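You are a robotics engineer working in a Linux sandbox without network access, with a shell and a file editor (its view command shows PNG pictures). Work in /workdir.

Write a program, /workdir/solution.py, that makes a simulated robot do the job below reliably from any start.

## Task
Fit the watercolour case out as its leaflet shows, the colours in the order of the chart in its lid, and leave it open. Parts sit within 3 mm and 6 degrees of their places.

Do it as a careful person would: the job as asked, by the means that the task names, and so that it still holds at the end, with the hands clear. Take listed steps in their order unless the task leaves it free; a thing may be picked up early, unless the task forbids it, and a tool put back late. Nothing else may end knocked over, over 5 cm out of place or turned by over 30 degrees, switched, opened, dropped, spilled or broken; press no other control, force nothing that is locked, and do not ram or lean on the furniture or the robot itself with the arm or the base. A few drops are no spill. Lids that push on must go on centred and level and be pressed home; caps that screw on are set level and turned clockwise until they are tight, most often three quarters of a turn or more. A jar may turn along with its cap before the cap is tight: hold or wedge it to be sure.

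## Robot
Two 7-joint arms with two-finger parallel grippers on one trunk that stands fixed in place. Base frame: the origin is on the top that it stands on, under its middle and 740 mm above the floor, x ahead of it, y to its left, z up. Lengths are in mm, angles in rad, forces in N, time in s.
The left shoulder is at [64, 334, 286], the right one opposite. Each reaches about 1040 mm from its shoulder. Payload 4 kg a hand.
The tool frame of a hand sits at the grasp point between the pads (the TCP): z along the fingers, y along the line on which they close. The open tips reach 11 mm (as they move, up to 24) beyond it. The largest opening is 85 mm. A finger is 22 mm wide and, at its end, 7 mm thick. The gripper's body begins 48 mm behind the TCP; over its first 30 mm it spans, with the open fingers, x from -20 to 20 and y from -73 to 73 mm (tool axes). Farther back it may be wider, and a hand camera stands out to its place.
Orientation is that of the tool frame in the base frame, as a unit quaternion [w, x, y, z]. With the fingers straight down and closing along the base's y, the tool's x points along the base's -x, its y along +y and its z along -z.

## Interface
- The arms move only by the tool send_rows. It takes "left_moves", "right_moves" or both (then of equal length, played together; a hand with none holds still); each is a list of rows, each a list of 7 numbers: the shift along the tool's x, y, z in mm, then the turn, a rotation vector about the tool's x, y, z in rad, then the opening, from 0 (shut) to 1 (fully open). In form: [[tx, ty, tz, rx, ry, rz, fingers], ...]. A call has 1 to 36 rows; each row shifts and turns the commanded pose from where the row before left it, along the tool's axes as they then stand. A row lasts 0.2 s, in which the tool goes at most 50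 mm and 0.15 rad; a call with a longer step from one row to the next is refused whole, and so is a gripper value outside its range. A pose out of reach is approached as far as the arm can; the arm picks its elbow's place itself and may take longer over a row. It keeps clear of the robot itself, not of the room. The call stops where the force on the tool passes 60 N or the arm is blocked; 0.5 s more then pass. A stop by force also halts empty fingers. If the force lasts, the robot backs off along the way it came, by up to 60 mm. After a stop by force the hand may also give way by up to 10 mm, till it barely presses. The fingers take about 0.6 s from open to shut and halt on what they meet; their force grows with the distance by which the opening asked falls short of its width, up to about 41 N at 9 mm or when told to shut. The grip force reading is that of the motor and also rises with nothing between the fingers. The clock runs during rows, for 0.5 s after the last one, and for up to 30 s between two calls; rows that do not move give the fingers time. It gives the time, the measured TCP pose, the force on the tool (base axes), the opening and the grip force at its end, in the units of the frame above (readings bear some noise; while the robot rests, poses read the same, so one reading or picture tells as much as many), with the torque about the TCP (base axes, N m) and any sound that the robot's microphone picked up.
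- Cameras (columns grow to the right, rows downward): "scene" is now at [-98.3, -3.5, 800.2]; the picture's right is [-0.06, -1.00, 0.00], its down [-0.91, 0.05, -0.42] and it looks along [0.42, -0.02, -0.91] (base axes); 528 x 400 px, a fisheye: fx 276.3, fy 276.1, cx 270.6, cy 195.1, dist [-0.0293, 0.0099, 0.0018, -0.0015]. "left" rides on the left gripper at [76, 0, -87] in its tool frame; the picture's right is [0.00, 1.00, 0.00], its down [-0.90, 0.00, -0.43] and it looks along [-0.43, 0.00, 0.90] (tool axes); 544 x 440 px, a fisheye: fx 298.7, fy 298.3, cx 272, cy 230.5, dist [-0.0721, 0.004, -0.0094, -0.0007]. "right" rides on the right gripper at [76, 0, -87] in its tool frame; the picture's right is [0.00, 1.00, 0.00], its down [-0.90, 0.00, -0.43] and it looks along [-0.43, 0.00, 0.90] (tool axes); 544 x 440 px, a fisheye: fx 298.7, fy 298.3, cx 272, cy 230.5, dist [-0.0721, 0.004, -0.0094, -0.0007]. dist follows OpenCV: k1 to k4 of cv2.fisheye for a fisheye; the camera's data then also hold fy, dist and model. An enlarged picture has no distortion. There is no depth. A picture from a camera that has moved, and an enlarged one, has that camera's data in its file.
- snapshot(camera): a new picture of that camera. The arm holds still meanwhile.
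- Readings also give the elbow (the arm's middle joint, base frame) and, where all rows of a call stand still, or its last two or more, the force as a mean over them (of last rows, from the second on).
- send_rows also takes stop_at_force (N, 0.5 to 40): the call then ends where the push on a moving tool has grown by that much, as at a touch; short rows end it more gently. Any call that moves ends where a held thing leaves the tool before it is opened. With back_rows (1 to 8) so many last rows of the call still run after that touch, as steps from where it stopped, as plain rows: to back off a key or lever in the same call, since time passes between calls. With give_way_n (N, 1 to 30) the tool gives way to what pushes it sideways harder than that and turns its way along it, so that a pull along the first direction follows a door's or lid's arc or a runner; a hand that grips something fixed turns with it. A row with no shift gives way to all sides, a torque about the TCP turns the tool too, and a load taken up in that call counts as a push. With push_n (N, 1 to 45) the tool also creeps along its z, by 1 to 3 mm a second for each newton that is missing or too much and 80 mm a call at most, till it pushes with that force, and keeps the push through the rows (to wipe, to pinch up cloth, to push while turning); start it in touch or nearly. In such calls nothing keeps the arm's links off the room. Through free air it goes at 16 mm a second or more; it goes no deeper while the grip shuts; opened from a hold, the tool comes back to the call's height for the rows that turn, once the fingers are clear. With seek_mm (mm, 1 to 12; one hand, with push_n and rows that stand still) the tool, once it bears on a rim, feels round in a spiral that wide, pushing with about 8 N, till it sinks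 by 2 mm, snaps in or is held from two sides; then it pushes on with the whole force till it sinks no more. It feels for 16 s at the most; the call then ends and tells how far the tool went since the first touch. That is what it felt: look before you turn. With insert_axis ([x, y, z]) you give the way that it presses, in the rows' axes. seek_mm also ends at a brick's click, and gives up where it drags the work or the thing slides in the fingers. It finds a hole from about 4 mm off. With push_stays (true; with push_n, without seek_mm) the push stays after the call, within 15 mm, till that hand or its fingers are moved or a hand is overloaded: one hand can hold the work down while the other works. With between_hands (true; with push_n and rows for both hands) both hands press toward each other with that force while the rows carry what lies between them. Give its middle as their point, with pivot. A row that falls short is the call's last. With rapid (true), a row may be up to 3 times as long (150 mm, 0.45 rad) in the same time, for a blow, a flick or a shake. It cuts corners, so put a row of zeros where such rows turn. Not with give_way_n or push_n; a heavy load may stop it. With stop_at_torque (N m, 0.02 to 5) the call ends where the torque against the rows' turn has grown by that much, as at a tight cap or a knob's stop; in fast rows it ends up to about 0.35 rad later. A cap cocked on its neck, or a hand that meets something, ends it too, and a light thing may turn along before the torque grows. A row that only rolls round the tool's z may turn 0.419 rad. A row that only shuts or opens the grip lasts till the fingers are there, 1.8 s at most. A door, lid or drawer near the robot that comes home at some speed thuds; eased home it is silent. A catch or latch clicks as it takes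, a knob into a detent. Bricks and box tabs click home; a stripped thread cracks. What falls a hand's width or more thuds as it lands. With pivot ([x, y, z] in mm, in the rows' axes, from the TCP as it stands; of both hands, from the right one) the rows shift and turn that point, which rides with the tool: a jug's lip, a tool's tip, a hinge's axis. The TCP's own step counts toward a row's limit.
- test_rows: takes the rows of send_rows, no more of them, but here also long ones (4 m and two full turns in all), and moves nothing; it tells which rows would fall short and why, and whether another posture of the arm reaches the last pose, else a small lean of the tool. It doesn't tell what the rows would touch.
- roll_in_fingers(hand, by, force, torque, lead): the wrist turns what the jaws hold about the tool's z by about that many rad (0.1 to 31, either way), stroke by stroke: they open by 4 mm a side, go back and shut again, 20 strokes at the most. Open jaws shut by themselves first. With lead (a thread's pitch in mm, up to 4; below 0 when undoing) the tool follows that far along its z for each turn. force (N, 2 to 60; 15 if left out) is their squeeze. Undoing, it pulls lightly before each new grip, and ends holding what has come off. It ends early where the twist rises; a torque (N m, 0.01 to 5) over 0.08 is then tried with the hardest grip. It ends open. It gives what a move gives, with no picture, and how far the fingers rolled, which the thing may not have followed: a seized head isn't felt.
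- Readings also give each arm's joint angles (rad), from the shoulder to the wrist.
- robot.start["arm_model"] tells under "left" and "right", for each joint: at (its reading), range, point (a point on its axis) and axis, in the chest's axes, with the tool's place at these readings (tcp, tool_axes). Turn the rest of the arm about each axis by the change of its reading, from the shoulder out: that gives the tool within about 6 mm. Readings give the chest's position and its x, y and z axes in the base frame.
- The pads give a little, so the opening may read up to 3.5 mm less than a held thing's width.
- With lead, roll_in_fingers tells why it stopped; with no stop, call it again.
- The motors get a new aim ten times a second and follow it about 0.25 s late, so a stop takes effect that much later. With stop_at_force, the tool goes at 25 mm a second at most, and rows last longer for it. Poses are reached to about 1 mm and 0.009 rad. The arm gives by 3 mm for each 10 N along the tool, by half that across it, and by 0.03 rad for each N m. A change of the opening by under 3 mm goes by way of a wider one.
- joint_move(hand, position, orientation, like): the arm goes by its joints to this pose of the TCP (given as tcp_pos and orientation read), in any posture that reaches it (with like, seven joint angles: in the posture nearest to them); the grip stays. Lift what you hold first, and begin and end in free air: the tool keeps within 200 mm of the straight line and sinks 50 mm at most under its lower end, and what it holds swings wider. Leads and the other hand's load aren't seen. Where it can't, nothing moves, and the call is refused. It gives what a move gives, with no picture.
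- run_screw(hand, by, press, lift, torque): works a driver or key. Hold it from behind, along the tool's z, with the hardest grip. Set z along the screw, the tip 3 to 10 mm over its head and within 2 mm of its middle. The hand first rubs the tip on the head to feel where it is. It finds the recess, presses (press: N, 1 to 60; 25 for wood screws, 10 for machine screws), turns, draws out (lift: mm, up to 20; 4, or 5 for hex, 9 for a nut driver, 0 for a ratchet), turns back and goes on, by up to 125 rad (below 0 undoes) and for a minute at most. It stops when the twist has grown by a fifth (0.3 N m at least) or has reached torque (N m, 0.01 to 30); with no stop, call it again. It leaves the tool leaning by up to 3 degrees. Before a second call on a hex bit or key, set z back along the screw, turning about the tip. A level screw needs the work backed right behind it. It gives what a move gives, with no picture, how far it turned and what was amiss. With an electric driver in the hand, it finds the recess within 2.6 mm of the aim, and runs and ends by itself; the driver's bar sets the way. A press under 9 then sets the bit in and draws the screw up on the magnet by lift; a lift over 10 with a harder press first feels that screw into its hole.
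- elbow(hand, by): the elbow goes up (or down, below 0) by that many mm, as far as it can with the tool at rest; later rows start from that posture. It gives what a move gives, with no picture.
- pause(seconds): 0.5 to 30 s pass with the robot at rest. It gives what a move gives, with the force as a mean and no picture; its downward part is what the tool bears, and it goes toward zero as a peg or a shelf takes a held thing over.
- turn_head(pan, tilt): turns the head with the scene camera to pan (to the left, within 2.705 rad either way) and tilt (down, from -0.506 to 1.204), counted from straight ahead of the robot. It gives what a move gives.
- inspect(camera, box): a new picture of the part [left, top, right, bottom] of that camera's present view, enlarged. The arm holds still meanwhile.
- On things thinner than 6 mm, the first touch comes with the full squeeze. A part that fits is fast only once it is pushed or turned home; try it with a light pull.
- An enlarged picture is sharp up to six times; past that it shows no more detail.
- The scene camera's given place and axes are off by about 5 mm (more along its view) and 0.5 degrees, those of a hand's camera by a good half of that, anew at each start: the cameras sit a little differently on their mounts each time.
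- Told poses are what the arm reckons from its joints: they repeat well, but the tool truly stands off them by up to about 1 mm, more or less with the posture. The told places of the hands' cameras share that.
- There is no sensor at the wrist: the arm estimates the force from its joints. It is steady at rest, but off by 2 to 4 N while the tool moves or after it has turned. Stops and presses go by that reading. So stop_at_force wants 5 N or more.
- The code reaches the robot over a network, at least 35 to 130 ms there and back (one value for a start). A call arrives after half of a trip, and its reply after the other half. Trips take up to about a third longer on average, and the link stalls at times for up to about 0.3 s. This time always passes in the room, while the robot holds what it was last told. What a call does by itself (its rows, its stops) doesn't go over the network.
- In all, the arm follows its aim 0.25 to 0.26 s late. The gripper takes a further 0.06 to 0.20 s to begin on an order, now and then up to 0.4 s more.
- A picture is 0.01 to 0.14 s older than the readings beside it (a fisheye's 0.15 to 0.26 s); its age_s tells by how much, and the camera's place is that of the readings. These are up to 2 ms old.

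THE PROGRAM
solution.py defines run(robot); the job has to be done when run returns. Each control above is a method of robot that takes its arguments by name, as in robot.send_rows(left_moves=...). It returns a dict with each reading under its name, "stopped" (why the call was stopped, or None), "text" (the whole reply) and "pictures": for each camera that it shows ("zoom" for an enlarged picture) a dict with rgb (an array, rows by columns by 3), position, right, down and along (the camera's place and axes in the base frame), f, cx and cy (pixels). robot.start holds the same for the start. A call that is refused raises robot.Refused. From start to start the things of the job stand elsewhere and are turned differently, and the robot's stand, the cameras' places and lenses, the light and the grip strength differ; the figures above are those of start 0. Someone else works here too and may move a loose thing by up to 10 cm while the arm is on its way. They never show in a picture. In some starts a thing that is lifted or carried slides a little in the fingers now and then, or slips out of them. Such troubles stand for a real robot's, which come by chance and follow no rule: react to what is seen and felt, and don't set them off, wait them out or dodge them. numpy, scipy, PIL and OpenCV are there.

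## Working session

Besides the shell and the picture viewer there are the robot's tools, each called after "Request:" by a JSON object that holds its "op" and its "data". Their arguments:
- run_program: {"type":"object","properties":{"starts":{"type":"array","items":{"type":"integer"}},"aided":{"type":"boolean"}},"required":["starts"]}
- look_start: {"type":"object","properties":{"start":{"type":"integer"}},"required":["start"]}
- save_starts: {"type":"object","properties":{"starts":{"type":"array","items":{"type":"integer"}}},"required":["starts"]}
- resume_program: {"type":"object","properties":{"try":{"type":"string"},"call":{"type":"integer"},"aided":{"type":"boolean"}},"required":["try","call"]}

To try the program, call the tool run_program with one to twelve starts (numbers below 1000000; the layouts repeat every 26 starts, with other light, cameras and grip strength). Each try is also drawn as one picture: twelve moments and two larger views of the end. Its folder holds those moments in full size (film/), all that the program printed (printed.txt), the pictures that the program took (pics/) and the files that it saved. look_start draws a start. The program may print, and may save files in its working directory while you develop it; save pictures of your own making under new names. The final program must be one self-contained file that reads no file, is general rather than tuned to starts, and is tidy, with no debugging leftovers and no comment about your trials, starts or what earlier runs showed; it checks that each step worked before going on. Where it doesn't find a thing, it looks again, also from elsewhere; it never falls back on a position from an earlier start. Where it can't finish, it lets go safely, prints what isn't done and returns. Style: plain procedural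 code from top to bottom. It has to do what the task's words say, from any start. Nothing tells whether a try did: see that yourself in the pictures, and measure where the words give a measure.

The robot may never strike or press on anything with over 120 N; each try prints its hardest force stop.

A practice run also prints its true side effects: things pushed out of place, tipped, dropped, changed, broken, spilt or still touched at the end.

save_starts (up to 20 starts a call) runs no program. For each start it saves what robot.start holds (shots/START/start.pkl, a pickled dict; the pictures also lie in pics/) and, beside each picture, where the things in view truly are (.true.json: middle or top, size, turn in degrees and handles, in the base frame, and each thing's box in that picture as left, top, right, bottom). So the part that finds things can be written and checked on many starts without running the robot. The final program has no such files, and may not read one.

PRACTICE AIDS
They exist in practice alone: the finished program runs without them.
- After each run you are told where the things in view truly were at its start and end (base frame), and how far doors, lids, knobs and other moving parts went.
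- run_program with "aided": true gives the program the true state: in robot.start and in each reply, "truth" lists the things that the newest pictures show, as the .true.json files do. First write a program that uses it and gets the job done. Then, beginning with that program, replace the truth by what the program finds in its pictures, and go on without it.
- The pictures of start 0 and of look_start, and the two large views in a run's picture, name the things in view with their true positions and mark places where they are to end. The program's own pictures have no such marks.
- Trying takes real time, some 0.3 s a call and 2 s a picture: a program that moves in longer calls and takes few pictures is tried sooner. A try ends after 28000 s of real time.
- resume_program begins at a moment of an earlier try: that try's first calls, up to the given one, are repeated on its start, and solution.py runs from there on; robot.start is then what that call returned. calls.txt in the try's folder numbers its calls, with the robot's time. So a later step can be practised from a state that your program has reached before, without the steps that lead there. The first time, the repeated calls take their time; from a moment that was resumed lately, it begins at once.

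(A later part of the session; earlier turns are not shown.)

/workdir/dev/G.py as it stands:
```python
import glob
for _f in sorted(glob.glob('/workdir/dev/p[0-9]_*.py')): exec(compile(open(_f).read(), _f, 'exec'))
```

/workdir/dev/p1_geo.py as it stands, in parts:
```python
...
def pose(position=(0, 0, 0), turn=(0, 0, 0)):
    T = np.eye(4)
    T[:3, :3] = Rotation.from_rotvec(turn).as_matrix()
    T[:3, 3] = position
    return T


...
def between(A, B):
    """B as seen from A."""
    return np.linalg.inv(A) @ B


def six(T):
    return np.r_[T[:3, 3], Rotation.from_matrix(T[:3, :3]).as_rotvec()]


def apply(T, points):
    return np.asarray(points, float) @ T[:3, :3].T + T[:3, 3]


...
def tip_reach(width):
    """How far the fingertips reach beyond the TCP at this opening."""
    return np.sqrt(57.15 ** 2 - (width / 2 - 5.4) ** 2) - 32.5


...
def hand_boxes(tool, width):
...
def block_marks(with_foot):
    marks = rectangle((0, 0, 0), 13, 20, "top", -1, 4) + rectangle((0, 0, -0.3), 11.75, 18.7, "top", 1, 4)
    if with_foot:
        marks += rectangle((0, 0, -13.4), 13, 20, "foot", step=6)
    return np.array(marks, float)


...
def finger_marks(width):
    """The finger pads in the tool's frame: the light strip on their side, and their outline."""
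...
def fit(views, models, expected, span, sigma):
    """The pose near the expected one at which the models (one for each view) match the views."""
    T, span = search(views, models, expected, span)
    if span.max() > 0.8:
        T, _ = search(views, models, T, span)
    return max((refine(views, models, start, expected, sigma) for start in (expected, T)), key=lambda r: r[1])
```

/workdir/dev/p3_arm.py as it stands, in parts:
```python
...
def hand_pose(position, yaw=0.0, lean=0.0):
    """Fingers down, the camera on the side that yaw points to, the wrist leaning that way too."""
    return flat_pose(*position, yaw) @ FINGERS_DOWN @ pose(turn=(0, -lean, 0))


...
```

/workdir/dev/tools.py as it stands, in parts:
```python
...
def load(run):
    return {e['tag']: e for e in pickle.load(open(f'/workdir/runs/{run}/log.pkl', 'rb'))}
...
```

Request:
{"op": "run_program", "data": {"starts": [40101,40202,40303,40404,40505,40606,40707,40808,40909,41010,41111,41212]}}

```text
start 40101: the program ran to its end; ended at 369 s after 304 calls; force stops 0; side effects: none; picture: runs/036_start40101/film.png
truly, at the start (base frame, mm): pan rail middle [466.0, -375.0, 15.0], turned 90.0 degrees; pan rail middle [466.0, -185.0, 15.0], turned 90.0 degrees; watercolour block middle [391.0, -30.0, 17.0], turned 90.0 degrees; watercolour block middle [311.0, -450.0, 17.0], turned 96.0 degrees; watercolour block middle [311.0, -110.0, 17.0], turned 85.0 degrees; watercolour block middle [391.0, -530.0, 17.0], turned 88.0 degrees; watercolour block middle [311.0, -530.0, 17.0], turned 97.0 degrees; watercolour block middle [391.0, -110.0, 17.0], turned 86.0 degrees; watercolour block middle [391.0, -450.0, 17.0], turned 86.0 degrees; watercolour block middle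 [311.0, -30.0, 17.0], turned 97.0 degrees; mixing well middle [231.0, -110.0, 18.0], turned 90.0 degrees; brass dipper middle [231.0, -30.0, 22.0], turned 90.0 degrees; travel brush middle [235.0, -495.0, 23.0], turned 90.0 degrees; painting t-shirt middle [362.0, -724.0, 38.0], its own corners (two of the hem, then the upper outer ends) [[370.0, -804.0, 6.0], [358.0, -732.0, 5.0], [460.0, -675.0, 5.0], [286.0, -779.0, 5.0]], the middle of its top edge [386.0, -637.0, 12.0], 20% lying open; basket middle [371.0, -728.0, 35.0], turned 0.0 degrees; empty paint tube middle [261.0, 148.0, 45.0], turned 90.0 degrees
truly, at the end (base frame, mm): pan rail middle [278.0, -308.0, 21.0], turned 90.0 degrees; pan rail middle [356.0, -308.0, 21.0], turned 90.0 degrees; watercolour block middle [279.0, -361.0, 27.0], turned 90.0 degrees; watercolour block middle [278.0, -326.0, 27.0], turned 90.0 degrees; watercolour block middle [278.0, -289.0, 27.0], turned 89.0 degrees; watercolour block middle [278.0, -254.0, 27.0], turned 90.0 degrees; watercolour block middle [356.0, -361.0, 27.0], turned 90.0 degrees; watercolour block middle [356.0, -325.0, 27.0], turned 90.0 degrees; watercolour block middle [356.0, -290.0, 27.0], turned 90.0 degrees; watercolour block middle [356.0, -254.0, 27.0], turned 90.0 degrees; mixing well middle [352.0, -199.0, 24.0], turned 90.0 degrees; brass dipper middle [281.0, -199.0, 28.0], turned 90.0 degrees; travel brush middle [317.0, -308.0, 32.0], turned 90.0 degrees; watercolour case lid middle [205.0, -279.0, 88.0], turned to 105.0 degrees (shut 0.0, open 105.0); watercolour case middle [317.0, -279.0, 22.0], turned 90.0 degrees; paint box board middle [351.0, -280.0, 13.0], turned 90.0 degrees
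truly, parts that move: watercolour case lid turns from 0 (shut) to 105 (open) degrees: 105 at the start, 105 to 105 on the way, 105 at the end
The case is fitted out and stands open.

start 40202: the program ran to its end; ended at 383 s after 324 calls; force stops 0; side effects: none; picture: runs/036_start40202/film.png
truly, at the start (base frame, mm): pan rail middle [466.0, -425.0, 15.0], turned 90.0 degrees; pan rail middle [466.0, -235.0, 15.0], turned 90.0 degrees; watercolour block middle [391.0, -80.0, 17.0], turned 90.0 degrees; watercolour block middle [311.0, -500.0, 17.0], turned 96.0 degrees; watercolour block middle [311.0, -160.0, 17.0], turned 85.0 degrees; watercolour block middle [391.0, -580.0, 17.0], turned 88.0 degrees; watercolour block middle [311.0, -580.0, 17.0], turned 97.0 degrees; watercolour block middle [391.0, -160.0, 17.0], turned 86.0 degrees; watercolour block middle [391.0, -500.0, 17.0], turned 86.0 degrees; watercolour block middle [311.0, -80.0, 17.0], turned 97.0 degrees; mixing well middle [231.0, -160.0, 18.0], turned 90.0 degrees; brass dipper middle [231.0, -80.0, 22.0], turned 90.0 degrees; travel brush middle [235.0, -545.0, 23.0], turned 90.0 degrees; watercolour case lid middle [204.0, -330.0, 89.0], turned to 105.0 degrees (shut 0.0, open 105.0); watercolour case middle [316.0, -330.0, 22.0], turned 90.0 degrees; paint box board middle [351.0, -330.0, 13.0], turned 90.0 degrees
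truly, at the end (base frame, mm): pan rail middle [277.0, -358.0, 21.0], turned 90.0 degrees; pan rail middle [355.0, -358.0, 21.0], turned 90.0 degrees; watercolour block middle [277.0, -411.0, 27.0], turned 90.0 degrees; watercolour block middle [276.0, -375.0, 27.0], turned 90.0 degrees; watercolour block middle [277.0, -339.0, 27.0], turned 89.0 degrees; watercolour block middle [277.0, -303.0, 27.0], turned 90.0 degrees; watercolour block middle [355.0, -412.0, 27.0], turned 90.0 degrees; watercolour block middle [355.0, -376.0, 27.0], turned 90.0 degrees; watercolour block middle [355.0, -340.0, 27.0], turned 90.0 degrees; watercolour block middle [355.0, -305.0, 27.0], turned 90.0 degrees; mixing well middle [351.0, -249.0, 24.0], turned 90.0 degrees; brass dipper middle [279.0, -249.0, 28.0], turned 90.0 degrees; travel brush middle [316.0, -358.0, 32.0], turned 90.0 degrees; watercolour case lid middle [204.0, -329.0, 88.0], turned to 105.0 degrees (shut 0.0, open 105.0); watercolour case middle [316.0, -329.0, 22.0], turned 90.0 degrees; paint box board middle [351.0, -330.0, 13.0], turned 90.0 degrees
truly, parts that move: watercolour case lid turns from 0 (shut) to 105 (open) degrees: 105 at the start, 105 to 105 on the way, 105 at the end
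The case is fitted out and stands open.

start 40303: the program ran to its end; ended at 372 s after 298 calls; force stops 0; side effects: none; picture: runs/036_start40303/film.png
truly, at the start (base frame, mm): pan rail middle [466.0, -425.0, 15.0], turned 90.0 degrees; pan rail middle [466.0, -235.0, 15.0], turned 90.0 degrees; watercolour block middle [391.0, -80.0, 17.0], turned 90.0 degrees; watercolour block middle [311.0, -500.0, 17.0], turned 96.0 degrees; watercolour block middle [311.0, -160.0, 17.0], turned 85.0 degrees; watercolour block middle [391.0, -580.0, 17.0], turned 88.0 degrees; watercolour block middle [311.0, -580.0, 17.0], turned 97.0 degrees; watercolour block middle [391.0, -160.0, 17.0], turned 86.0 degrees; watercolour block middle [391.0, -500.0, 17.0], turned 86.0 degrees; watercolour block middle [311.0, -80.0, 17.0], turned 97.0 degrees; mixing well middle [231.0, -160.0, 18.0], turned 90.0 degrees; brass dipper middle [231.0, -80.0, 22.0], turned 90.0 degrees; travel brush middle [235.0, -545.0, 23.0], turned 90.0 degrees; watercolour case lid middle [204.0, -330.0, 89.0], turned to 105.0 degrees (shut 0.0, open 105.0); paint box board middle [351.0, -330.0, 13.0], turned 90.0 degrees; watercolour case middle [316.0, -330.0, 22.0], turned 90.0 degrees
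truly, at the end (base frame, mm): pan rail middle [278.0, -358.0, 21.0], turned 90.0 degrees; pan rail middle [356.0, -359.0, 21.0], turned 90.0 degrees; watercolour block middle [278.0, -413.0, 27.0], turned 90.0 degrees; watercolour block middle [278.0, -377.0, 27.0], turned 90.0 degrees; watercolour block middle [278.0, -340.0, 27.0], turned 90.0 degrees; watercolour block middle [278.0, -304.0, 27.0], turned 90.0 degrees; watercolour block middle [356.0, -413.0, 27.0], turned 90.0 degrees; watercolour block middle [357.0, -377.0, 27.0], turned 90.0 degrees; watercolour block middle [357.0, -341.0, 27.0], turned 90.0 degrees; watercolour block middle [357.0, -305.0, 27.0], turned 90.0 degrees; mixing well middle [353.0, -250.0, 24.0], turned 90.0 degrees; brass dipper middle [281.0, -250.0, 28.0], turned 90.0 degrees; travel brush middle [317.0, -359.0, 32.0], turned 90.0 degrees; watercolour case lid middle [206.0, -330.0, 88.0], turned to 105.0 degrees (shut 0.0, open 105.0); watercolour case middle [317.0, -330.0, 22.0], turned 90.0 degrees; paint box board middle [351.0, -330.0, 13.0], turned 90.0 degrees
truly, parts that move: watercolour case lid turns from 0 (shut) to 105 (open) degrees: 105 at the start, 105 to 105 on the way, 105 at the end
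The case is fitted out and stands open.

start 40404: the program ran to its end; ended at 468 s after 354 calls; force stops 0; side effects: none; picture: runs/036_start40404/film.png
truly, at the start (base frame, mm): pan rail middle [466.0, -425.0, 15.0], turned 90.0 degrees; pan rail middle [466.0, -235.0, 15.0], turned 90.0 degrees; watercolour block middle [391.0, -80.0, 17.0], turned 90.0 degrees; watercolour block middle [311.0, -500.0, 17.0], turned 96.0 degrees; watercolour block middle [311.0, -160.0, 17.0], turned 85.0 degrees; watercolour block middle [391.0, -580.0, 17.0], turned 88.0 degrees; watercolour block middle [311.0, -580.0, 17.0], turned 97.0 degrees; watercolour block middle [391.0, -160.0, 17.0], turned 86.0 degrees; watercolour block middle [391.0, -500.0, 17.0], turned 86.0 degrees; watercolour block middle [311.0, -80.0, 17.0], turned 97.0 degrees; mixing well middle [231.0, -160.0, 18.0], turned 90.0 degrees; brass dipper middle [231.0, -80.0, 22.0], turned 90.0 degrees; travel brush middle [236.0, -545.0, 23.0], turned 90.0 degrees; painting t-shirt middle [362.0, -774.0, 38.0], its own corners (two of the hem, then the upper outer ends) [[370.0, -854.0, 6.0], [359.0, -782.0, 5.0], [460.0, -725.0, 5.0], [286.0, -829.0, 5.0]], the middle of its top edge [386.0, -686.0, 12.0], 20% lying open; watercolour case lid middle [204.0, -330.0, 89.0], turned to 105.0 degrees (shut 0.0, open 105.0); basket middle [371.0, -778.0, 35.0], turned 0.0 degrees
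truly, at the end (base frame, mm): pan rail middle [279.0, -356.0, 21.0], turned 90.0 degrees; pan rail middle [356.0, -356.0, 21.0], turned 90.0 degrees; watercolour block middle [279.0, -410.0, 27.0], turned 90.0 degrees; watercolour block middle [279.0, -374.0, 27.0], turned 90.0 degrees; watercolour block middle [279.0, -339.0, 27.0], turned 90.0 degrees; watercolour block middle [279.0, -302.0, 27.0], turned 89.0 degrees; watercolour block middle [356.0, -410.0, 27.0], turned 89.0 degrees; watercolour block middle [356.0, -374.0, 27.0], turned 90.0 degrees; watercolour block middle [356.0, -338.0, 27.0], turned 90.0 degrees; watercolour block middle [356.0, -302.0, 27.0], turned 90.0 degrees; mixing well middle [353.0, -247.0, 24.0], turned 89.0 degrees; brass dipper middle [281.0, -247.0, 28.0], turned 102.0 degrees; travel brush middle [317.0, -357.0, 32.0], turned 90.0 degrees; watercolour case lid middle [205.0, -327.0, 88.0], turned to 105.0 degrees (shut 0.0, open 105.0); watercolour case middle [317.0, -327.0, 22.0], turned 90.0 degrees; paint box board middle [351.0, -330.0, 13.0], turned 90.0 degrees
truly, parts that move: watercolour case lid turns from 0 (shut) to 105 (open) degrees: 105 at the start, 105 to 105 on the way, 105 at the end
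The case is fitted out and stands open.

start 40505: the program ran to its end; ended at 391 s after 319 calls; force stops 0; side effects: none; picture: runs/036_start40505/film.png
truly, at the start (base frame, mm): pan rail middle [466.0, -425.0, 15.0], turned 90.0 degrees; pan rail middle [466.0, -235.0, 15.0], turned 90.0 degrees; watercolour block middle [391.0, -80.0, 17.0], turned 90.0 degrees; watercolour block middle [311.0, -500.0, 17.0], turned 96.0 degrees; watercolour block middle [311.0, -160.0, 17.0], turned 85.0 degrees; watercolour block middle [391.0, -580.0, 17.0], turned 88.0 degrees; watercolour block middle [311.0, -580.0, 17.0], turned 97.0 degrees; watercolour block middle [391.0, -160.0, 17.0], turned 86.0 degrees; watercolour block middle [391.0, -500.0, 17.0], turned 86.0 degrees; watercolour block middle [311.0, -80.0, 17.0], turned 97.0 degrees; mixing well middle [231.0, -160.0, 18.0], turned 90.0 degrees; brass dipper middle [231.0, -80.0, 22.0], turned 90.0 degrees; travel brush middle [236.0, -545.0, 23.0], turned 90.0 degrees; empty paint tube middle [261.0, 98.0, 45.0], turned 90.0 degrees; brass nozzle middle [261.0, 158.0, 29.0], turned 90.0 degrees; painting t-shirt middle [362.0, -774.0, 38.0], its own corners (two of the hem, then the upper outer ends) [[370.0, -854.0, 6.0], [359.0, -782.0, 5.0], [460.0, -725.0, 5.0], [286.0, -829.0, 5.0]], the middle of its top edge [386.0, -686.0, 12.0], 20% lying open
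truly, at the end (base frame, mm): pan rail middle [278.0, -358.0, 21.0], turned 90.0 degrees; pan rail middle [355.0, -359.0, 21.0], turned 90.0 degrees; watercolour block middle [278.0, -412.0, 27.0], turned 90.0 degrees; watercolour block middle [279.0, -376.0, 27.0], turned 90.0 degrees; watercolour block middle [278.0, -340.0, 27.0], turned 90.0 degrees; watercolour block middle [279.0, -304.0, 27.0], turned 90.0 degrees; watercolour block middle [356.0, -413.0, 27.0], turned 90.0 degrees; watercolour block middle [356.0, -376.0, 27.0], turned 90.0 degrees; watercolour block middle [356.0, -341.0, 27.0], turned 90.0 degrees; watercolour block middle [356.0, -304.0, 27.0], turned 90.0 degrees; mixing well middle [352.0, -250.0, 24.0], turned 90.0 degrees; brass dipper middle [281.0, -250.0, 28.0], turned 89.0 degrees; travel brush middle [316.0, -359.0, 32.0], turned 90.0 degrees; watercolour case lid middle [205.0, -330.0, 88.0], turned to 105.0 degrees (shut 0.0, open 105.0); watercolour case middle [317.0, -330.0, 22.0], turned 90.0 degrees; paint box board middle [351.0, -330.0, 13.0], turned 90.0 degrees
truly, parts that move: watercolour case lid turns from 0 (shut) to 105 (open) degrees: 105 at the start, 105 to 105 on the way, 105 at the end
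The case is fitted out and stands open.

start 40606: the program ran to its end; ended at 417 s after 337 calls; force stops 0; side effects: none; picture: runs/036_start40606/film.png
truly, at the start (base frame, mm): pan rail middle [466.0, -425.0, 15.0], turned 90.0 degrees; pan rail middle [466.0, -235.0, 15.0], turned 90.0 degrees; watercolour block middle [391.0, -80.0, 17.0], turned 90.0 degrees; watercolour block middle [311.0, -500.0, 17.0], turned 96.0 degrees; watercolour block middle [311.0, -160.0, 17.0], turned 85.0 degrees; watercolour block middle [391.0, -580.0, 17.0], turned 88.0 degrees; watercolour block middle [311.0, -580.0, 17.0], turned 97.0 degrees; watercolour block middle [391.0, -160.0, 17.0], turned 86.0 degrees; watercolour block middle [391.0, -500.0, 17.0], turned 86.0 degrees; watercolour block middle [311.0, -80.0, 17.0], turned 97.0 degrees; mixing well middle [231.0, -160.0, 18.0], turned 90.0 degrees; brass dipper middle [231.0, -80.0, 22.0], turned 90.0 degrees; travel brush middle [235.0, -545.0, 23.0], turned 90.0 degrees; paint box board middle [351.0, -330.0, 13.0], turned 90.0 degrees; painting t-shirt middle [362.0, -774.0, 38.0], its own corners (two of the hem, then the upper outer ends) [[370.0, -854.0, 6.0], [358.0, -782.0, 5.0], [460.0, -725.0, 5.0], [286.0, -829.0, 5.0]], the middle of its top edge [386.0, -687.0, 12.0], 20% lying open; watercolour case middle [316.0, -330.0, 22.0], turned 90.0 degrees
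truly, at the end (base frame, mm): pan rail middle [277.0, -360.0, 21.0], turned 90.0 degrees; pan rail middle [355.0, -361.0, 21.0], turned 90.0 degrees; watercolour block middle [276.0, -413.0, 27.0], turned 89.0 degrees; watercolour block middle [277.0, -377.0, 27.0], turned 90.0 degrees; watercolour block middle [276.0, -341.0, 27.0], turned 89.0 degrees; watercolour block middle [277.0, -305.0, 27.0], turned 90.0 degrees; watercolour block middle [354.0, -416.0, 27.0], turned 89.0 degrees; watercolour block middle [354.0, -379.0, 27.0], turned 90.0 degrees; watercolour block middle [355.0, -343.0, 27.0], turned 90.0 degrees; watercolour block middle [355.0, -307.0, 27.0], turned 90.0 degrees; mixing well middle [352.0, -252.0, 24.0], turned 90.0 degrees; brass dipper middle [280.0, -251.0, 28.0], turned 90.0 degrees; travel brush middle [315.0, -360.0, 32.0], turned 90.0 degrees; watercolour case lid middle [204.0, -331.0, 88.0], turned to 105.0 degrees (shut 0.0, open 105.0); watercolour case middle [316.0, -331.0, 22.0], turned 90.0 degrees; paint box board middle [351.0, -330.0, 13.0], turned 90.0 degrees
truly, parts that move: watercolour case lid turns from 0 (shut) to 105 (open) degrees: 105 at the start, 105 to 105 on the way, 105 at the end
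The case is fitted out and stands open.

start 40707: the program ran to its end; ended at 368 s after 294 calls; force stops 0; side effects: none; picture: runs/036_start40707/film.png
truly, at the start (base frame, mm): pan rail middle [466.0, -425.0, 15.0], turned 90.0 degrees; pan rail middle [466.0, -235.0, 15.0], turned 90.0 degrees; watercolour block middle [391.0, -80.0, 17.0], turned 90.0 degrees; watercolour block middle [311.0, -500.0, 17.0], turned 96.0 degrees; watercolour block middle [311.0, -160.0, 17.0], turned 85.0 degrees; watercolour block middle [391.0, -580.0, 17.0], turned 88.0 degrees; watercolour block middle [311.0, -580.0, 17.0], turned 97.0 degrees; watercolour block middle [391.0, -160.0, 17.0], turned 86.0 degrees; watercolour block middle [391.0, -500.0, 17.0], turned 86.0 degrees; watercolour block middle [311.0, -80.0, 17.0], turned 97.0 degrees; mixing well middle [231.0, -160.0, 18.0], turned 90.0 degrees; brass dipper middle [231.0, -80.0, 22.0], turned 90.0 degrees; travel brush middle [235.0, -545.0, 23.0], turned 90.0 degrees; empty paint tube middle [261.0, 98.0, 45.0], turned 90.0 degrees; brass nozzle middle [261.0, 158.0, 29.0], turned 90.0 degrees; paint box board middle [351.0, -330.0, 13.0], turned 90.0 degrees
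truly, at the end (base frame, mm): pan rail middle [279.0, -359.0, 21.0], turned 90.0 degrees; pan rail middle [357.0, -360.0, 21.0], turned 90.0 degrees; watercolour block middle [278.0, -413.0, 27.0], turned 89.0 degrees; watercolour block middle [278.0, -377.0, 27.0], turned 90.0 degrees; watercolour block middle [278.0, -340.0, 27.0], turned 90.0 degrees; watercolour block middle [279.0, -305.0, 27.0], turned 90.0 degrees; watercolour block middle [357.0, -414.0, 27.0], turned 90.0 degrees; watercolour block middle [357.0, -377.0, 27.0], turned 89.0 degrees; watercolour block middle [357.0, -342.0, 27.0], turned 90.0 degrees; watercolour block middle [357.0, -306.0, 27.0], turned 89.0 degrees; mixing well middle [354.0, -250.0, 24.0], turned 90.0 degrees; brass dipper middle [282.0, -250.0, 28.0], turned 90.0 degrees; travel brush middle [318.0, -359.0, 32.0], turned 90.0 degrees; watercolour case lid middle [206.0, -329.0, 88.0], turned to 105.0 degrees (shut 0.0, open 105.0); watercolour case middle [318.0, -330.0, 22.0], turned 90.0 degrees; paint box board middle [351.0, -330.0, 13.0], turned 90.0 degrees
truly, parts that move: watercolour case lid turns from 0 (shut) to 105 (open) degrees: 105 at the start, 105 to 105 on the way, 105 at the end
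The case is fitted out and stands open.

start 40808: the program ran to its end; ended at 376 s after 311 calls; force stops 0; side effects: none; picture: runs/036_start40808/film.png
truly, at the start (base frame, mm): pan rail middle [466.0, -375.0, 15.0], turned 90.0 degrees; pan rail middle [466.0, -185.0, 15.0], turned 90.0 degrees; watercolour block middle [391.0, -30.0, 17.0], turned 90.0 degrees; watercolour block middle [311.0, -450.0, 17.0], turned 96.0 degrees; watercolour block middle [311.0, -110.0, 17.0], turned 85.0 degrees; watercolour block middle [391.0, -530.0, 17.0], turned 88.0 degrees; watercolour block middle [311.0, -530.0, 17.0], turned 97.0 degrees; watercolour block middle [391.0, -110.0, 17.0], turned 86.0 degrees; watercolour block middle [391.0, -450.0, 17.0], turned 86.0 degrees; watercolour block middle [311.0, -30.0, 17.0], turned 97.0 degrees; mixing well middle [231.0, -110.0, 18.0], turned 90.0 degrees; brass dipper middle [231.0, -30.0, 22.0], turned 90.0 degrees; travel brush middle [235.0, -495.0, 23.0], turned 90.0 degrees; empty paint tube middle [261.0, 148.0, 45.0], turned 90.0 degrees; paint box board middle [351.0, -280.0, 13.0], turned 90.0 degrees; painting t-shirt middle [362.0, -724.0, 38.0], its own corners (two of the hem, then the upper outer ends) [[370.0, -804.0, 6.0], [358.0, -732.0, 5.0], [460.0, -675.0, 5.0], [286.0, -779.0, 5.0]], the middle of its top edge [386.0, -637.0, 12.0], 20% lying open
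truly, at the end (base frame, mm): pan rail middle [279.0, -307.0, 21.0], turned 89.0 degrees; pan rail middle [356.0, -308.0, 21.0], turned 90.0 degrees; watercolour block middle [279.0, -361.0, 27.0], turned 89.0 degrees; watercolour block middle [278.0, -325.0, 27.0], turned 90.0 degrees; watercolour block middle [278.0, -289.0, 27.0], turned 89.0 degrees; watercolour block middle [279.0, -253.0, 27.0], turned 89.0 degrees; watercolour block middle [356.0, -361.0, 27.0], turned 90.0 degrees; watercolour block middle [356.0, -326.0, 27.0], turned 89.0 degrees; watercolour block middle [357.0, -289.0, 27.0], turned 90.0 degrees; watercolour block middle [357.0, -253.0, 27.0], turned 90.0 degrees; mixing well middle [354.0, -198.0, 24.0], turned 91.0 degrees; brass dipper middle [282.0, -198.0, 28.0], turned 90.0 degrees; travel brush middle [317.0, -308.0, 32.0], turned 90.0 degrees; watercolour case lid middle [206.0, -278.0, 88.0], turned to 105.0 degrees (shut 0.0, open 105.0); watercolour case middle [318.0, -278.0, 22.0], turned 90.0 degrees; paint box board middle [351.0, -280.0, 13.0], turned 90.0 degrees
truly, parts that move: watercolour case lid turns from 0 (shut) to 105 (open) degrees: 105 at the start, 105 to 105 on the way, 105 at the end
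The case is fitted out and stands open.

start 40909: the program ran to its end; ended at 381 s after 310 calls; force stops 0; side effects: none; picture: runs/036_start40909/film.png
truly, at the start (base frame, mm): pan rail middle [466.0, -375.0, 15.0], turned 90.0 degrees; pan rail middle [466.0, -185.0, 15.0], turned 90.0 degrees; watercolour block middle [391.0, -30.0, 17.0], turned 90.0 degrees; watercolour block middle [311.0, -450.0, 17.0], turned 96.0 degrees; watercolour block middle [311.0, -110.0, 17.0], turned 85.0 degrees; watercolour block middle [391.0, -530.0, 17.0], turned 88.0 degrees; watercolour block middle [311.0, -530.0, 17.0], turned 97.0 degrees; watercolour block middle [391.0, -110.0, 17.0], turned 86.0 degrees; watercolour block middle [391.0, -450.0, 17.0], turned 86.0 degrees; watercolour block middle [311.0, -30.0, 17.0], turned 97.0 degrees; mixing well middle [231.0, -110.0, 18.0], turned 90.0 degrees; brass dipper middle [231.0, -30.0, 22.0], turned 90.0 degrees; travel brush middle [236.0, -495.0, 23.0], turned 90.0 degrees; painting t-shirt middle [362.0, -724.0, 38.0], its own corners (two of the hem, then the upper outer ends) [[370.0, -804.0, 6.0], [359.0, -732.0, 5.0], [460.0, -675.0, 5.0], [286.0, -779.0, 5.0]], the middle of its top edge [386.0, -636.0, 12.0], 20% lying open; basket middle [371.0, -728.0, 35.0], turned 0.0 degrees; paint box board middle [351.0, -280.0, 13.0], turned 90.0 degrees
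truly, at the end (base frame, mm): pan rail middle [277.0, -307.0, 21.0], turned 89.0 degrees; pan rail middle [355.0, -309.0, 21.0], turned 89.0 degrees; watercolour block middle [277.0, -361.0, 27.0], turned 89.0 degrees; watercolour block middle [277.0, -325.0, 27.0], turned 90.0 degrees; watercolour block middle [277.0, -289.0, 27.0], turned 88.0 degrees; watercolour block middle [279.0, -253.0, 27.0], turned 89.0 degrees; watercolour block middle [354.0, -363.0, 27.0], turned 89.0 degrees; watercolour block middle [355.0, -327.0, 27.0], turned 89.0 degrees; watercolour block middle [356.0, -291.0, 27.0], turned 89.0 degrees; watercolour block middle [356.0, -254.0, 27.0], turned 89.0 degrees; mixing well middle [353.0, -199.0, 24.0], turned 89.0 degrees; brass dipper middle [281.0, -198.0, 28.0], turned 89.0 degrees; travel brush middle [316.0, -309.0, 32.0], turned 89.0 degrees; watercolour case lid middle [205.0, -277.0, 88.0], turned to 105.0 degrees (shut 0.0, open 105.0); watercolour case middle [317.0, -279.0, 22.0], turned 89.0 degrees; paint box board middle [351.0, -280.0, 13.0], turned 90.0 degrees
truly, parts that move: watercolour case lid turns from 0 (shut) to 105 (open) degrees: 105 at the start, 105 to 105 on the way, 105 at the end
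The case is fitted out and stands open.

start 41010: the program ran to its end; ended at 353 s after 298 calls; force stops 0; side effects: none; picture: runs/036_start41010/film.png
truly, at the start (base frame, mm): pan rail middle [466.0, -425.0, 15.0], turned 90.0 degrees; pan rail middle [466.0, -235.0, 15.0], turned 90.0 degrees; watercolour block middle [391.0, -80.0, 17.0], turned 90.0 degrees; watercolour block middle [311.0, -500.0, 17.0], turned 96.0 degrees; watercolour block middle [311.0, -160.0, 17.0], turned 85.0 degrees; watercolour block middle [391.0, -580.0, 17.0], turned 88.0 degrees; watercolour block middle [311.0, -580.0, 17.0], turned 97.0 degrees; watercolour block middle [391.0, -160.0, 17.0], turned 86.0 degrees; watercolour block middle [391.0, -500.0, 17.0], turned 86.0 degrees; watercolour block middle [311.0, -80.0, 17.0], turned 97.0 degrees; mixing well middle [231.0, -160.0, 18.0], turned 90.0 degrees; brass dipper middle [231.0, -80.0, 22.0], turned 90.0 degrees; travel brush middle [236.0, -545.0, 23.0], turned 90.0 degrees; empty paint tube middle [261.0, 98.0, 45.0], turned 90.0 degrees; painting t-shirt middle [362.0, -774.0, 38.0], its own corners (two of the hem, then the upper outer ends) [[370.0, -854.0, 6.0], [359.0, -782.0, 5.0], [460.0, -725.0, 5.0], [286.0, -829.0, 5.0]], the middle of its top edge [386.0, -686.0, 12.0], 20% lying open; brass nozzle middle [261.0, 158.0, 29.0], turned 90.0 degrees
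truly, at the end (base frame, mm): pan rail middle [278.0, -358.0, 21.0], turned 90.0 degrees; pan rail middle [356.0, -358.0, 21.0], turned 90.0 degrees; watercolour block middle [278.0, -412.0, 27.0], turned 90.0 degrees; watercolour block middle [277.0, -376.0, 27.0], turned 90.0 degrees; watercolour block middle [277.0, -340.0, 27.0], turned 89.0 degrees; watercolour block middle [278.0, -304.0, 27.0], turned 90.0 degrees; watercolour block middle [355.0, -412.0, 27.0], turned 90.0 degrees; watercolour block middle [356.0, -376.0, 27.0], turned 90.0 degrees; watercolour block middle [356.0, -341.0, 27.0], turned 90.0 degrees; watercolour block middle [355.0, -304.0, 27.0], turned 90.0 degrees; mixing well middle [352.0, -250.0, 24.0], turned 90.0 degrees; brass dipper middle [281.0, -250.0, 28.0], turned 90.0 degrees; travel brush middle [317.0, -359.0, 32.0], turned 90.0 degrees; watercolour case lid middle [205.0, -329.0, 88.0], turned to 105.0 degrees (shut 0.0, open 105.0); watercolour case middle [317.0, -330.0, 22.0], turned 90.0 degrees; paint box board middle [351.0, -330.0, 13.0], turned 90.0 degrees
truly, parts that move: watercolour case lid turns from 0 (shut) to 105 (open) degrees: 105 at the start, 105 to 105 on the way, 105 at the end
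The case is fitted out and stands open.

start 41111: the program ran to its end; ended at 471 s after 361 calls; force stops 0; side effects: none; picture: runs/036_start41111/film.png
truly, at the start (base frame, mm): pan rail middle [466.0, -425.0, 15.0], turned 90.0 degrees; pan rail middle [466.0, -235.0, 15.0], turned 90.0 degrees; watercolour block middle [391.0, -80.0, 17.0], turned 90.0 degrees; watercolour block middle [311.0, -500.0, 17.0], turned 96.0 degrees; watercolour block middle [311.0, -160.0, 17.0], turned 85.0 degrees; watercolour block middle [391.0, -580.0, 17.0], turned 88.0 degrees; watercolour block middle [311.0, -580.0, 17.0], turned 97.0 degrees; watercolour block middle [391.0, -160.0, 17.0], turned 86.0 degrees; watercolour block middle [391.0, -500.0, 17.0], turned 86.0 degrees; watercolour block middle [311.0, -80.0, 17.0], turned 97.0 degrees; mixing well middle [231.0, -160.0, 18.0], turned 90.0 degrees; brass dipper middle [231.0, -80.0, 22.0], turned 90.0 degrees; travel brush middle [235.0, -545.0, 23.0], turned 90.0 degrees; painting t-shirt middle [362.0, -774.0, 38.0], its own corners (two of the hem, then the upper outer ends) [[370.0, -854.0, 6.0], [358.0, -782.0, 5.0], [460.0, -725.0, 5.0], [286.0, -829.0, 5.0]], the middle of its top edge [386.0, -687.0, 12.0], 20% lying open; basket middle [371.0, -778.0, 35.0], turned 0.0 degrees; watercolour case lid middle [204.0, -330.0, 89.0], turned to 105.0 degrees (shut 0.0, open 105.0)
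truly, at the end (base frame, mm): pan rail middle [277.0, -359.0, 21.0], turned 89.0 degrees; pan rail middle [355.0, -361.0, 21.0], turned 89.0 degrees; watercolour block middle [276.0, -413.0, 27.0], turned 89.0 degrees; watercolour block middle [276.0, -377.0, 27.0], turned 90.0 degrees; watercolour block middle [277.0, -341.0, 27.0], turned 89.0 degrees; watercolour block middle [277.0, -305.0, 27.0], turned 89.0 degrees; watercolour block middle [354.0, -415.0, 27.0], turned 89.0 degrees; watercolour block middle [355.0, -379.0, 27.0], turned 89.0 degrees; watercolour block middle [355.0, -343.0, 27.0], turned 89.0 degrees; watercolour block middle [356.0, -307.0, 27.0], turned 89.0 degrees; mixing well middle [352.0, -251.0, 24.0], turned 90.0 degrees; brass dipper middle [281.0, -250.0, 28.0], turned 83.0 degrees; travel brush middle [316.0, -359.0, 32.0], turned 89.0 degrees; watercolour case lid middle [204.0, -330.0, 88.0], turned to 105.0 degrees (shut 0.0, open 105.0); watercolour case middle [316.0, -331.0, 22.0], turned 89.0 degrees; paint box board middle [351.0, -330.0, 13.0], turned 90.0 degrees
truly, parts that move: watercolour case lid turns from 0 (shut) to 105 (open) degrees: 105 at the start, 105 to 105 on the way, 105 at the end
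The case is fitted out and stands open.

start 41212: the program ran to its end; ended at 415 s after 347 calls; force stops 0; side effects: none; picture: runs/036_start41212/film.png
truly, at the start (base frame, mm): pan rail middle [466.0, -425.0, 15.0], turned 90.0 degrees; pan rail middle [466.0, -235.0, 15.0], turned 90.0 degrees; watercolour block middle [391.0, -80.0, 17.0], turned 90.0 degrees; watercolour block middle [311.0, -500.0, 17.0], turned 96.0 degrees; watercolour block middle [311.0, -160.0, 17.0], turned 85.0 degrees; watercolour block middle [391.0, -580.0, 17.0], turned 88.0 degrees; watercolour block middle [311.0, -580.0, 17.0], turned 97.0 degrees; watercolour block middle [391.0, -160.0, 17.0], turned 86.0 degrees; watercolour block middle [391.0, -500.0, 17.0], turned 86.0 degrees; watercolour block middle [311.0, -80.0, 17.0], turned 97.0 degrees; mixing well middle [231.0, -160.0, 18.0], turned 90.0 degrees; brass dipper middle [231.0, -80.0, 22.0], turned 90.0 degrees; travel brush middle [236.0, -545.0, 23.0], turned 90.0 degrees; paint box board middle [351.0, -330.0, 13.0], turned 90.0 degrees; watercolour case middle [316.0, -330.0, 22.0], turned 90.0 degrees; watercolour case lid middle [204.0, -330.0, 89.0], turned to 105.0 degrees (shut 0.0, open 105.0)
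truly, at the end (base frame, mm): pan rail middle [279.0, -357.0, 21.0], turned 90.0 degrees; pan rail middle [356.0, -357.0, 21.0], turned 90.0 degrees; watercolour block middle [279.0, -411.0, 27.0], turned 89.0 degrees; watercolour block middle [279.0, -375.0, 27.0], turned 90.0 degrees; watercolour block middle [279.0, -340.0, 27.0], turned 89.0 degrees; watercolour block middle [280.0, -303.0, 27.0], turned 90.0 degrees; watercolour block middle [356.0, -411.0, 27.0], turned 90.0 degrees; watercolour block middle [356.0, -375.0, 27.0], turned 90.0 degrees; watercolour block middle [357.0, -339.0, 27.0], turned 90.0 degrees; watercolour block middle [356.0, -303.0, 27.0], turned 90.0 degrees; mixing well middle [353.0, -248.0, 24.0], turned 90.0 degrees; brass dipper middle [281.0, -248.0, 28.0], turned 94.0 degrees; travel brush middle [317.0, -358.0, 32.0], turned 90.0 degrees; watercolour case lid middle [206.0, -329.0, 88.0], turned to 105.0 degrees (shut 0.0, open 105.0); watercolour case middle [318.0, -329.0, 22.0], turned 90.0 degrees; paint box board middle [351.0, -330.0, 13.0], turned 90.0 degrees
truly, parts that move: watercolour case lid turns from 0 (shut) to 105 (open) degrees: 105 at the start, 105 to 105 on the way, 105 at the end
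The case is fitted out and stands open.
```

```bash
cd /workdir/dev; cat > t_final.py <<'E'
import glob,json,re,os,numpy as np,cv2
tiles=[];ends=[]
def tile(f,label,s=330):
    im=cv2.resize(cv2.imread(f)[::-1,::-1],(s,s)); cv2.putText(im,label,(4,16),0,0.5,(0,255,255),1,cv2.LINE_AA); return im
for d in sorted(glob.glob('/workdir/runs/036_*')):
    name=d.split('start')[-1]
    js=sorted(glob.glob(d+'/pics/*zoom*.json'))
    P=np.array([json.load(open(j))['position'] for j in js])
    high=P[:,2]>300
    again=[i for i in range(6,len(P)) if high[i] and not high[i-1]]
    calls=[l.split() for l in open(d+'/calls.txt') if re.match(r'\d+ ',l)]
    t=np.array([float(c[1]) for c in calls])
    long=[(round(t[i+1]),round(x,1)) for i,x in enumerate(np.diff(t)) if x>8.5 and calls[i-0][2]=='inspect' and i+2<len(t) and calls[i+2][2]=='inspect']
    print(name,len(js),'pictures; new searches before picture',again,'long feels',long)
    for i in again:
        tiles.append([tile(js[k][:-5]+'.png',f'{name} pic {k} z{P[k,2]:.0f}') for k in (i-2,i-1,i+1,i+3)])
    ends.append(sorted(glob.glob(d+'/film/*')))
print([os.path.basename(f) for f in ends[0]])
for n in range(0,len(tiles),4):
    cv2.imwrite(f'/tmp/again{n//4}.png',np.vstack([np.hstack(r) for r in tiles[n:n+4]]))
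print(len(tiles))
E
python3 t_final.py; cmp ../solution.py ../runs/036_start41212/solution.py && echo same file
```

```text
40101 69 pictures; new searches before picture [] long feels []
40202 69 pictures; new searches before picture [] long feels []
40303 69 pictures; new searches before picture [] long feels []
40404 87 pictures; new searches before picture [26, 60] long feels []
40505 69 pictures; new searches before picture [] long feels []
40606 82 pictures; new searches before picture [12, 63] long feels []
40707 69 pictures; new searches before picture [] long feels []
40808 70 pictures; new searches before picture [] long feels []
40909 75 pictures; new searches before picture [12] long feels []
41010 69 pictures; new searches before picture [] long feels []
41111 87 pictures; new searches before picture [34, 40] long feels []
41212 76 pictures; new searches before picture [13] long feels []
['00_0s.png', '01_30s.png', '02_48s.png', '03_72s.png', '04_95s.png', '05_112s.png', '06_142s.png', '07_167s.png', '08_209s.png', '09_263s.png', '10_310s.png', '11_369s.png']
8
same file
```

View /tmp/again0.png

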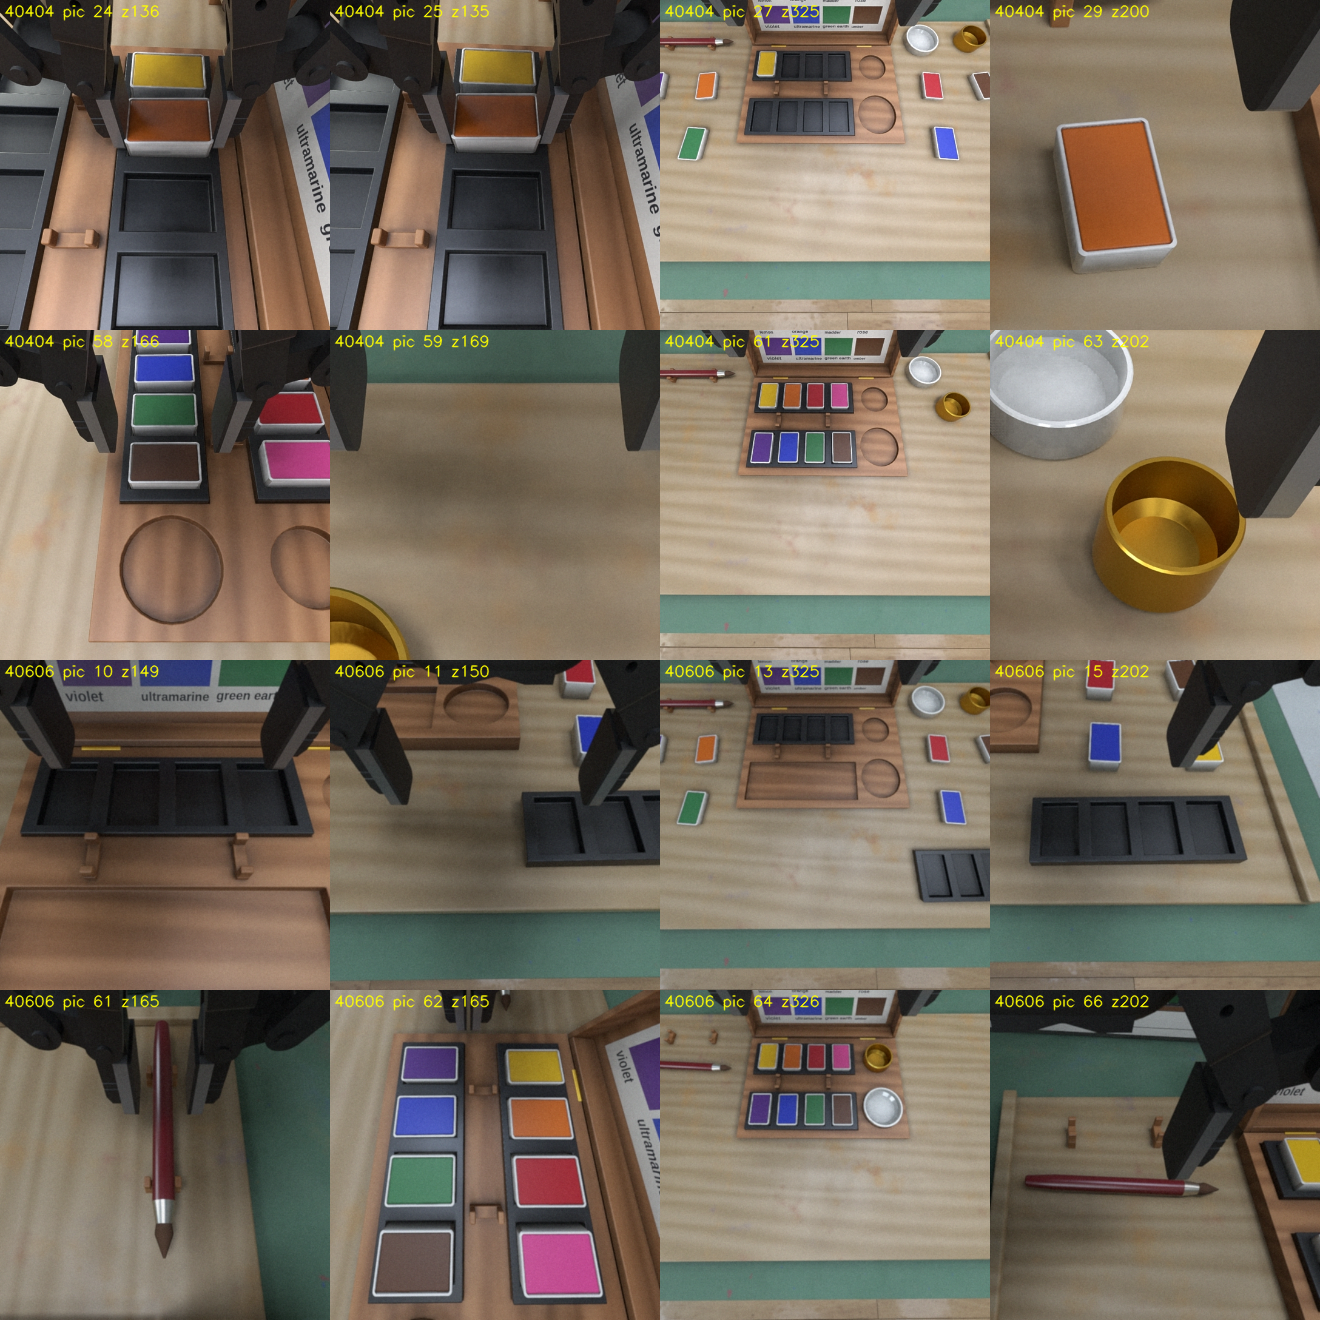

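View /tmp/again1.png

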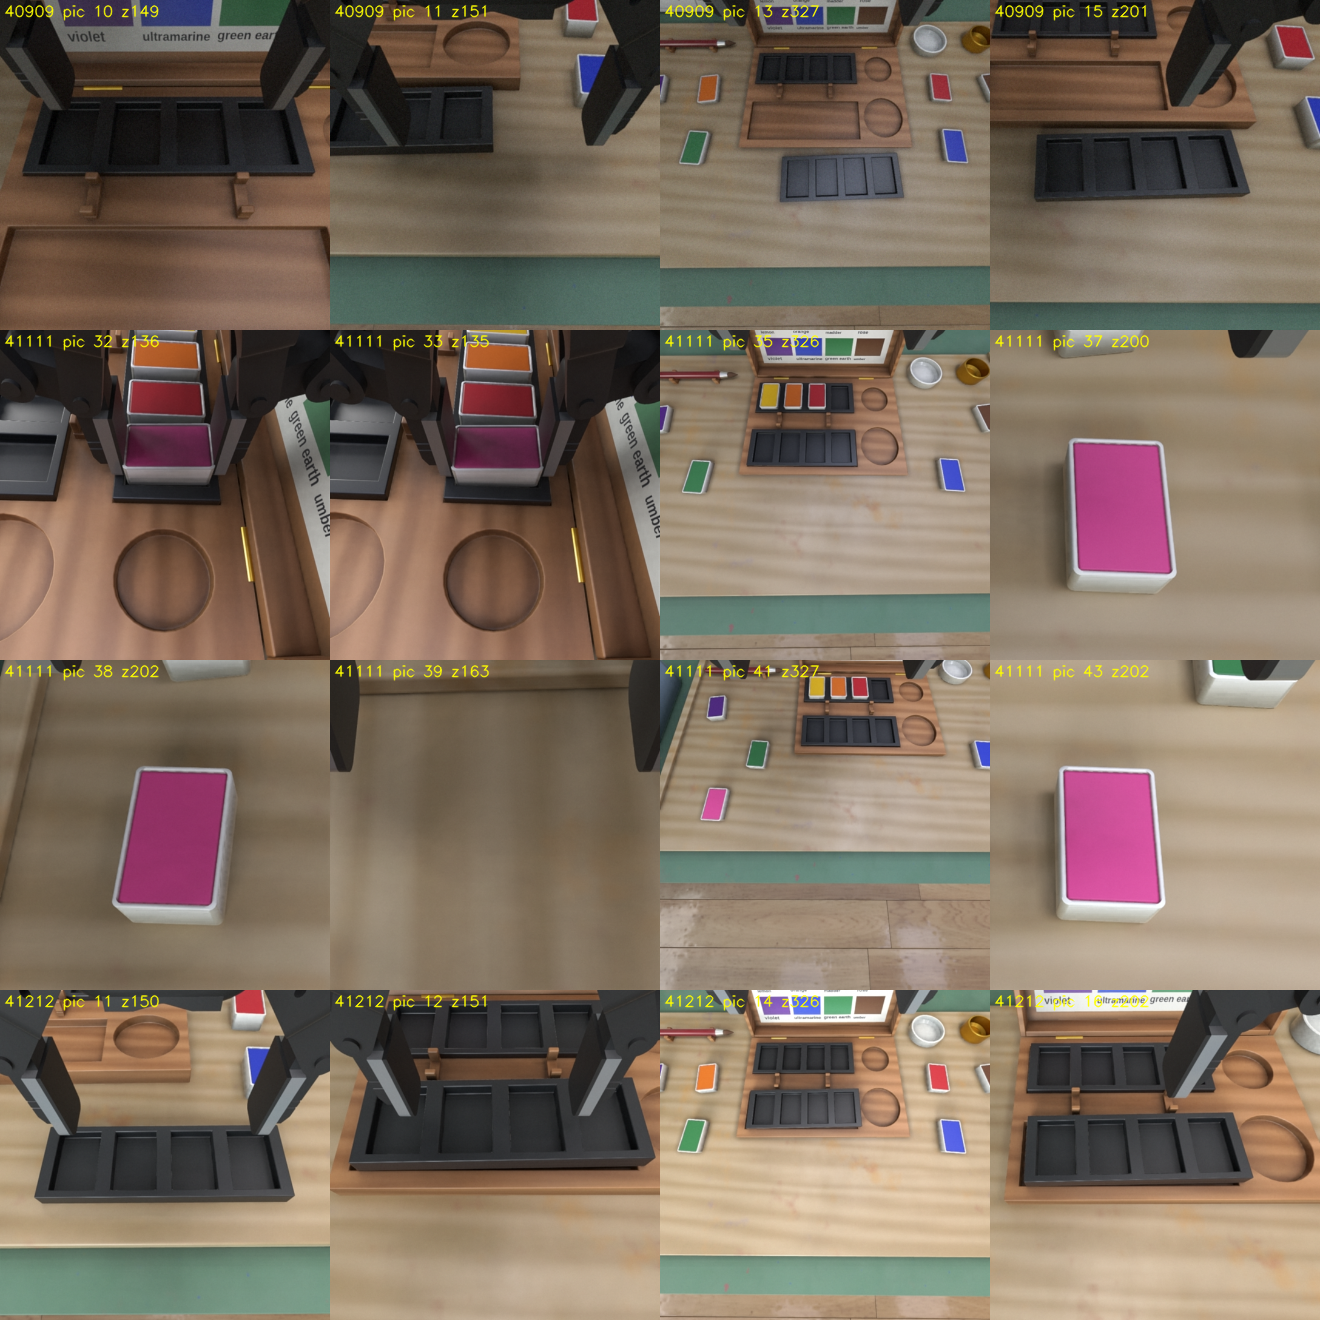

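```bash
cd /workdir/dev; cat > t_blk.py <<'E'
import glob,json,re,numpy as np,cv2,warnings; warnings.simplefilter('ignore')
import G
np.set_printoptions(suppress=True,precision=1,linewidth=200)
def load(j):
    m=json.load(open(j)); m['rgb']=cv2.imread(j[:-5]+'.png')[:,:,::-1].copy()
    T=np.eye(4); T[:3,:3]=np.array([m['right'],m['down'],m['along']]).T; T[:3,3]=m['position']; m['told']=T; return m
rows=[]
for s,ks in (('40404',range(20,26)),('41111',range(28,34))):
    d=f'/workdir/runs/036_start{s}'; js=sorted(glob.glob(d+'/pics/*zoom*.json'))
    v=load(js[0]); v={**v,'pose':G.NOMINAL_MOUNT,'hidden':[]}
    T,sh=G.fit([v],[G.finger_marks(85.2)],np.eye(4),(9,9,9,0,0,0),(4,4,4,.005,.005,.005)); mount=np.linalg.inv(T)@G.NOMINAL_MOUNT
    held=np.linalg.inv(G.hand_pose((0,0,-7.2))@G.pose(-G.Z*G.tip_reach(40.0)))
    row=[]
    for k in ks:
        v=load(js[k]); z=v['told'][2,3]; v={**v,'pose':mount,'hidden':G.hand_boxes(np.eye(4),40.0)}
        P,sh=G.fit([v],[G.block_marks(z>145)],held,(8,1,7,0,.3,0),(3,.5,3.5,.01,.1,.03))
        off=G.six(G.between(held,P)); off[3:]*=57.3
        print(s,k,'cam z',round(z,1),'share',round(sh,2),'in fingers',off,'below tips',round(G.apply(P,-15*G.Z)[2]-G.tip_reach(40.),1))
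        im=cv2.resize(v['rgb'][::-1,::-1,::-1].copy(),(544,544))[40:330,130:420].copy(); cv2.putText(im,f'{s} {k}',(4,16),0,.5,(0,255,255),1); row.append(im)
    rows.append(np.hstack(row))
    t=[l.split() for l in open(d+'/calls.txt') if re.match(r'\d+ ',l)]; tt=np.array([float(c[1]) for c in t])
    print('calls over 10 s:',[(tt[i+1],round(x,1)) for i,x in enumerate(np.diff(tt)) if x>10])
cv2.imwrite('/tmp/m.png',np.vstack(rows))
ends=[]
for d in sorted(glob.glob('/workdir/runs/036_*')):
    im=cv2.imread(d+'/film.png')[600:1000,720:1200]; cv2.putText(im,d[-5:],(4,390),0,.6,(0,255,255),2); ends.append(cv2.resize(im,(420,350)))
cv2.imwrite('/tmp/ends.png',np.vstack([np.hstack(ends[i:i+4]) for i in (0,4,8)]))
E
python3 t_blk.py
```

```text
40404 20 cam z 162.7 share 0.89 in fingers [ 0.1 -0.   4.1 -0.1  0.7 -0.2] below tips 3.7
40404 21 cam z 136.0 share 0.94 in fingers [-0.2  0.   3.8 -0.   0.4 -0.1] below tips 4.0
40404 22 cam z 135.3 share 0.93 in fingers [-0.2 -0.   3.8 -0.   0.8 -0.1] below tips 4.0
40404 23 cam z 161.7 share 0.89 in fingers [ 0.1 -0.   4.1 -0.1  0.4 -0.2] below tips 3.7
40404 24 cam z 135.5 share 0.9 in fingers [-0.2 -0.   3.8 -0.   0.7 -0.1] below tips 4.0
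40404 25 cam z 135.2 share 0.94 in fingers [-0.2 -0.   3.8 -0.   0.4 -0.2] below tips 4.0
calls over 10 s: [(np.float64(129.7), np.float64(17.0)), (np.float64(153.3), np.float64(17.2))]
41111 28 cam z 163.3 share 0.89 in fingers [ 0.  -0.   3.9 -0.  -0.3  0.1] below tips 3.9
41111 29 cam z 135.0 share 0.88 in fingers [-0.4 -0.   3.5  0.  -0.1 -0. ] below tips 4.3
41111 30 cam z 134.6 share 0.91 in fingers [-0.4 -0.   3.5  0.   0.   0. ] below tips 4.3
41111 31 cam z 161.3 share 0.9 in fingers [-0.  -0.   3.9 -0.  -0.2  0. ] below tips 3.9
41111 32 cam z 135.5 share 0.92 in fingers [-0.4 -0.   3.5  0.  -0.1 -0. ] below tips 4.3
41111 33 cam z 134.7 share 0.9 in fingers [-0.4 -0.   3.5  0.   0.1  0. ] below tips 4.3
calls over 10 s: [(np.float64(171.7), np.float64(17.2)), (np.float64(198.4), np.float64(17.0))]
```

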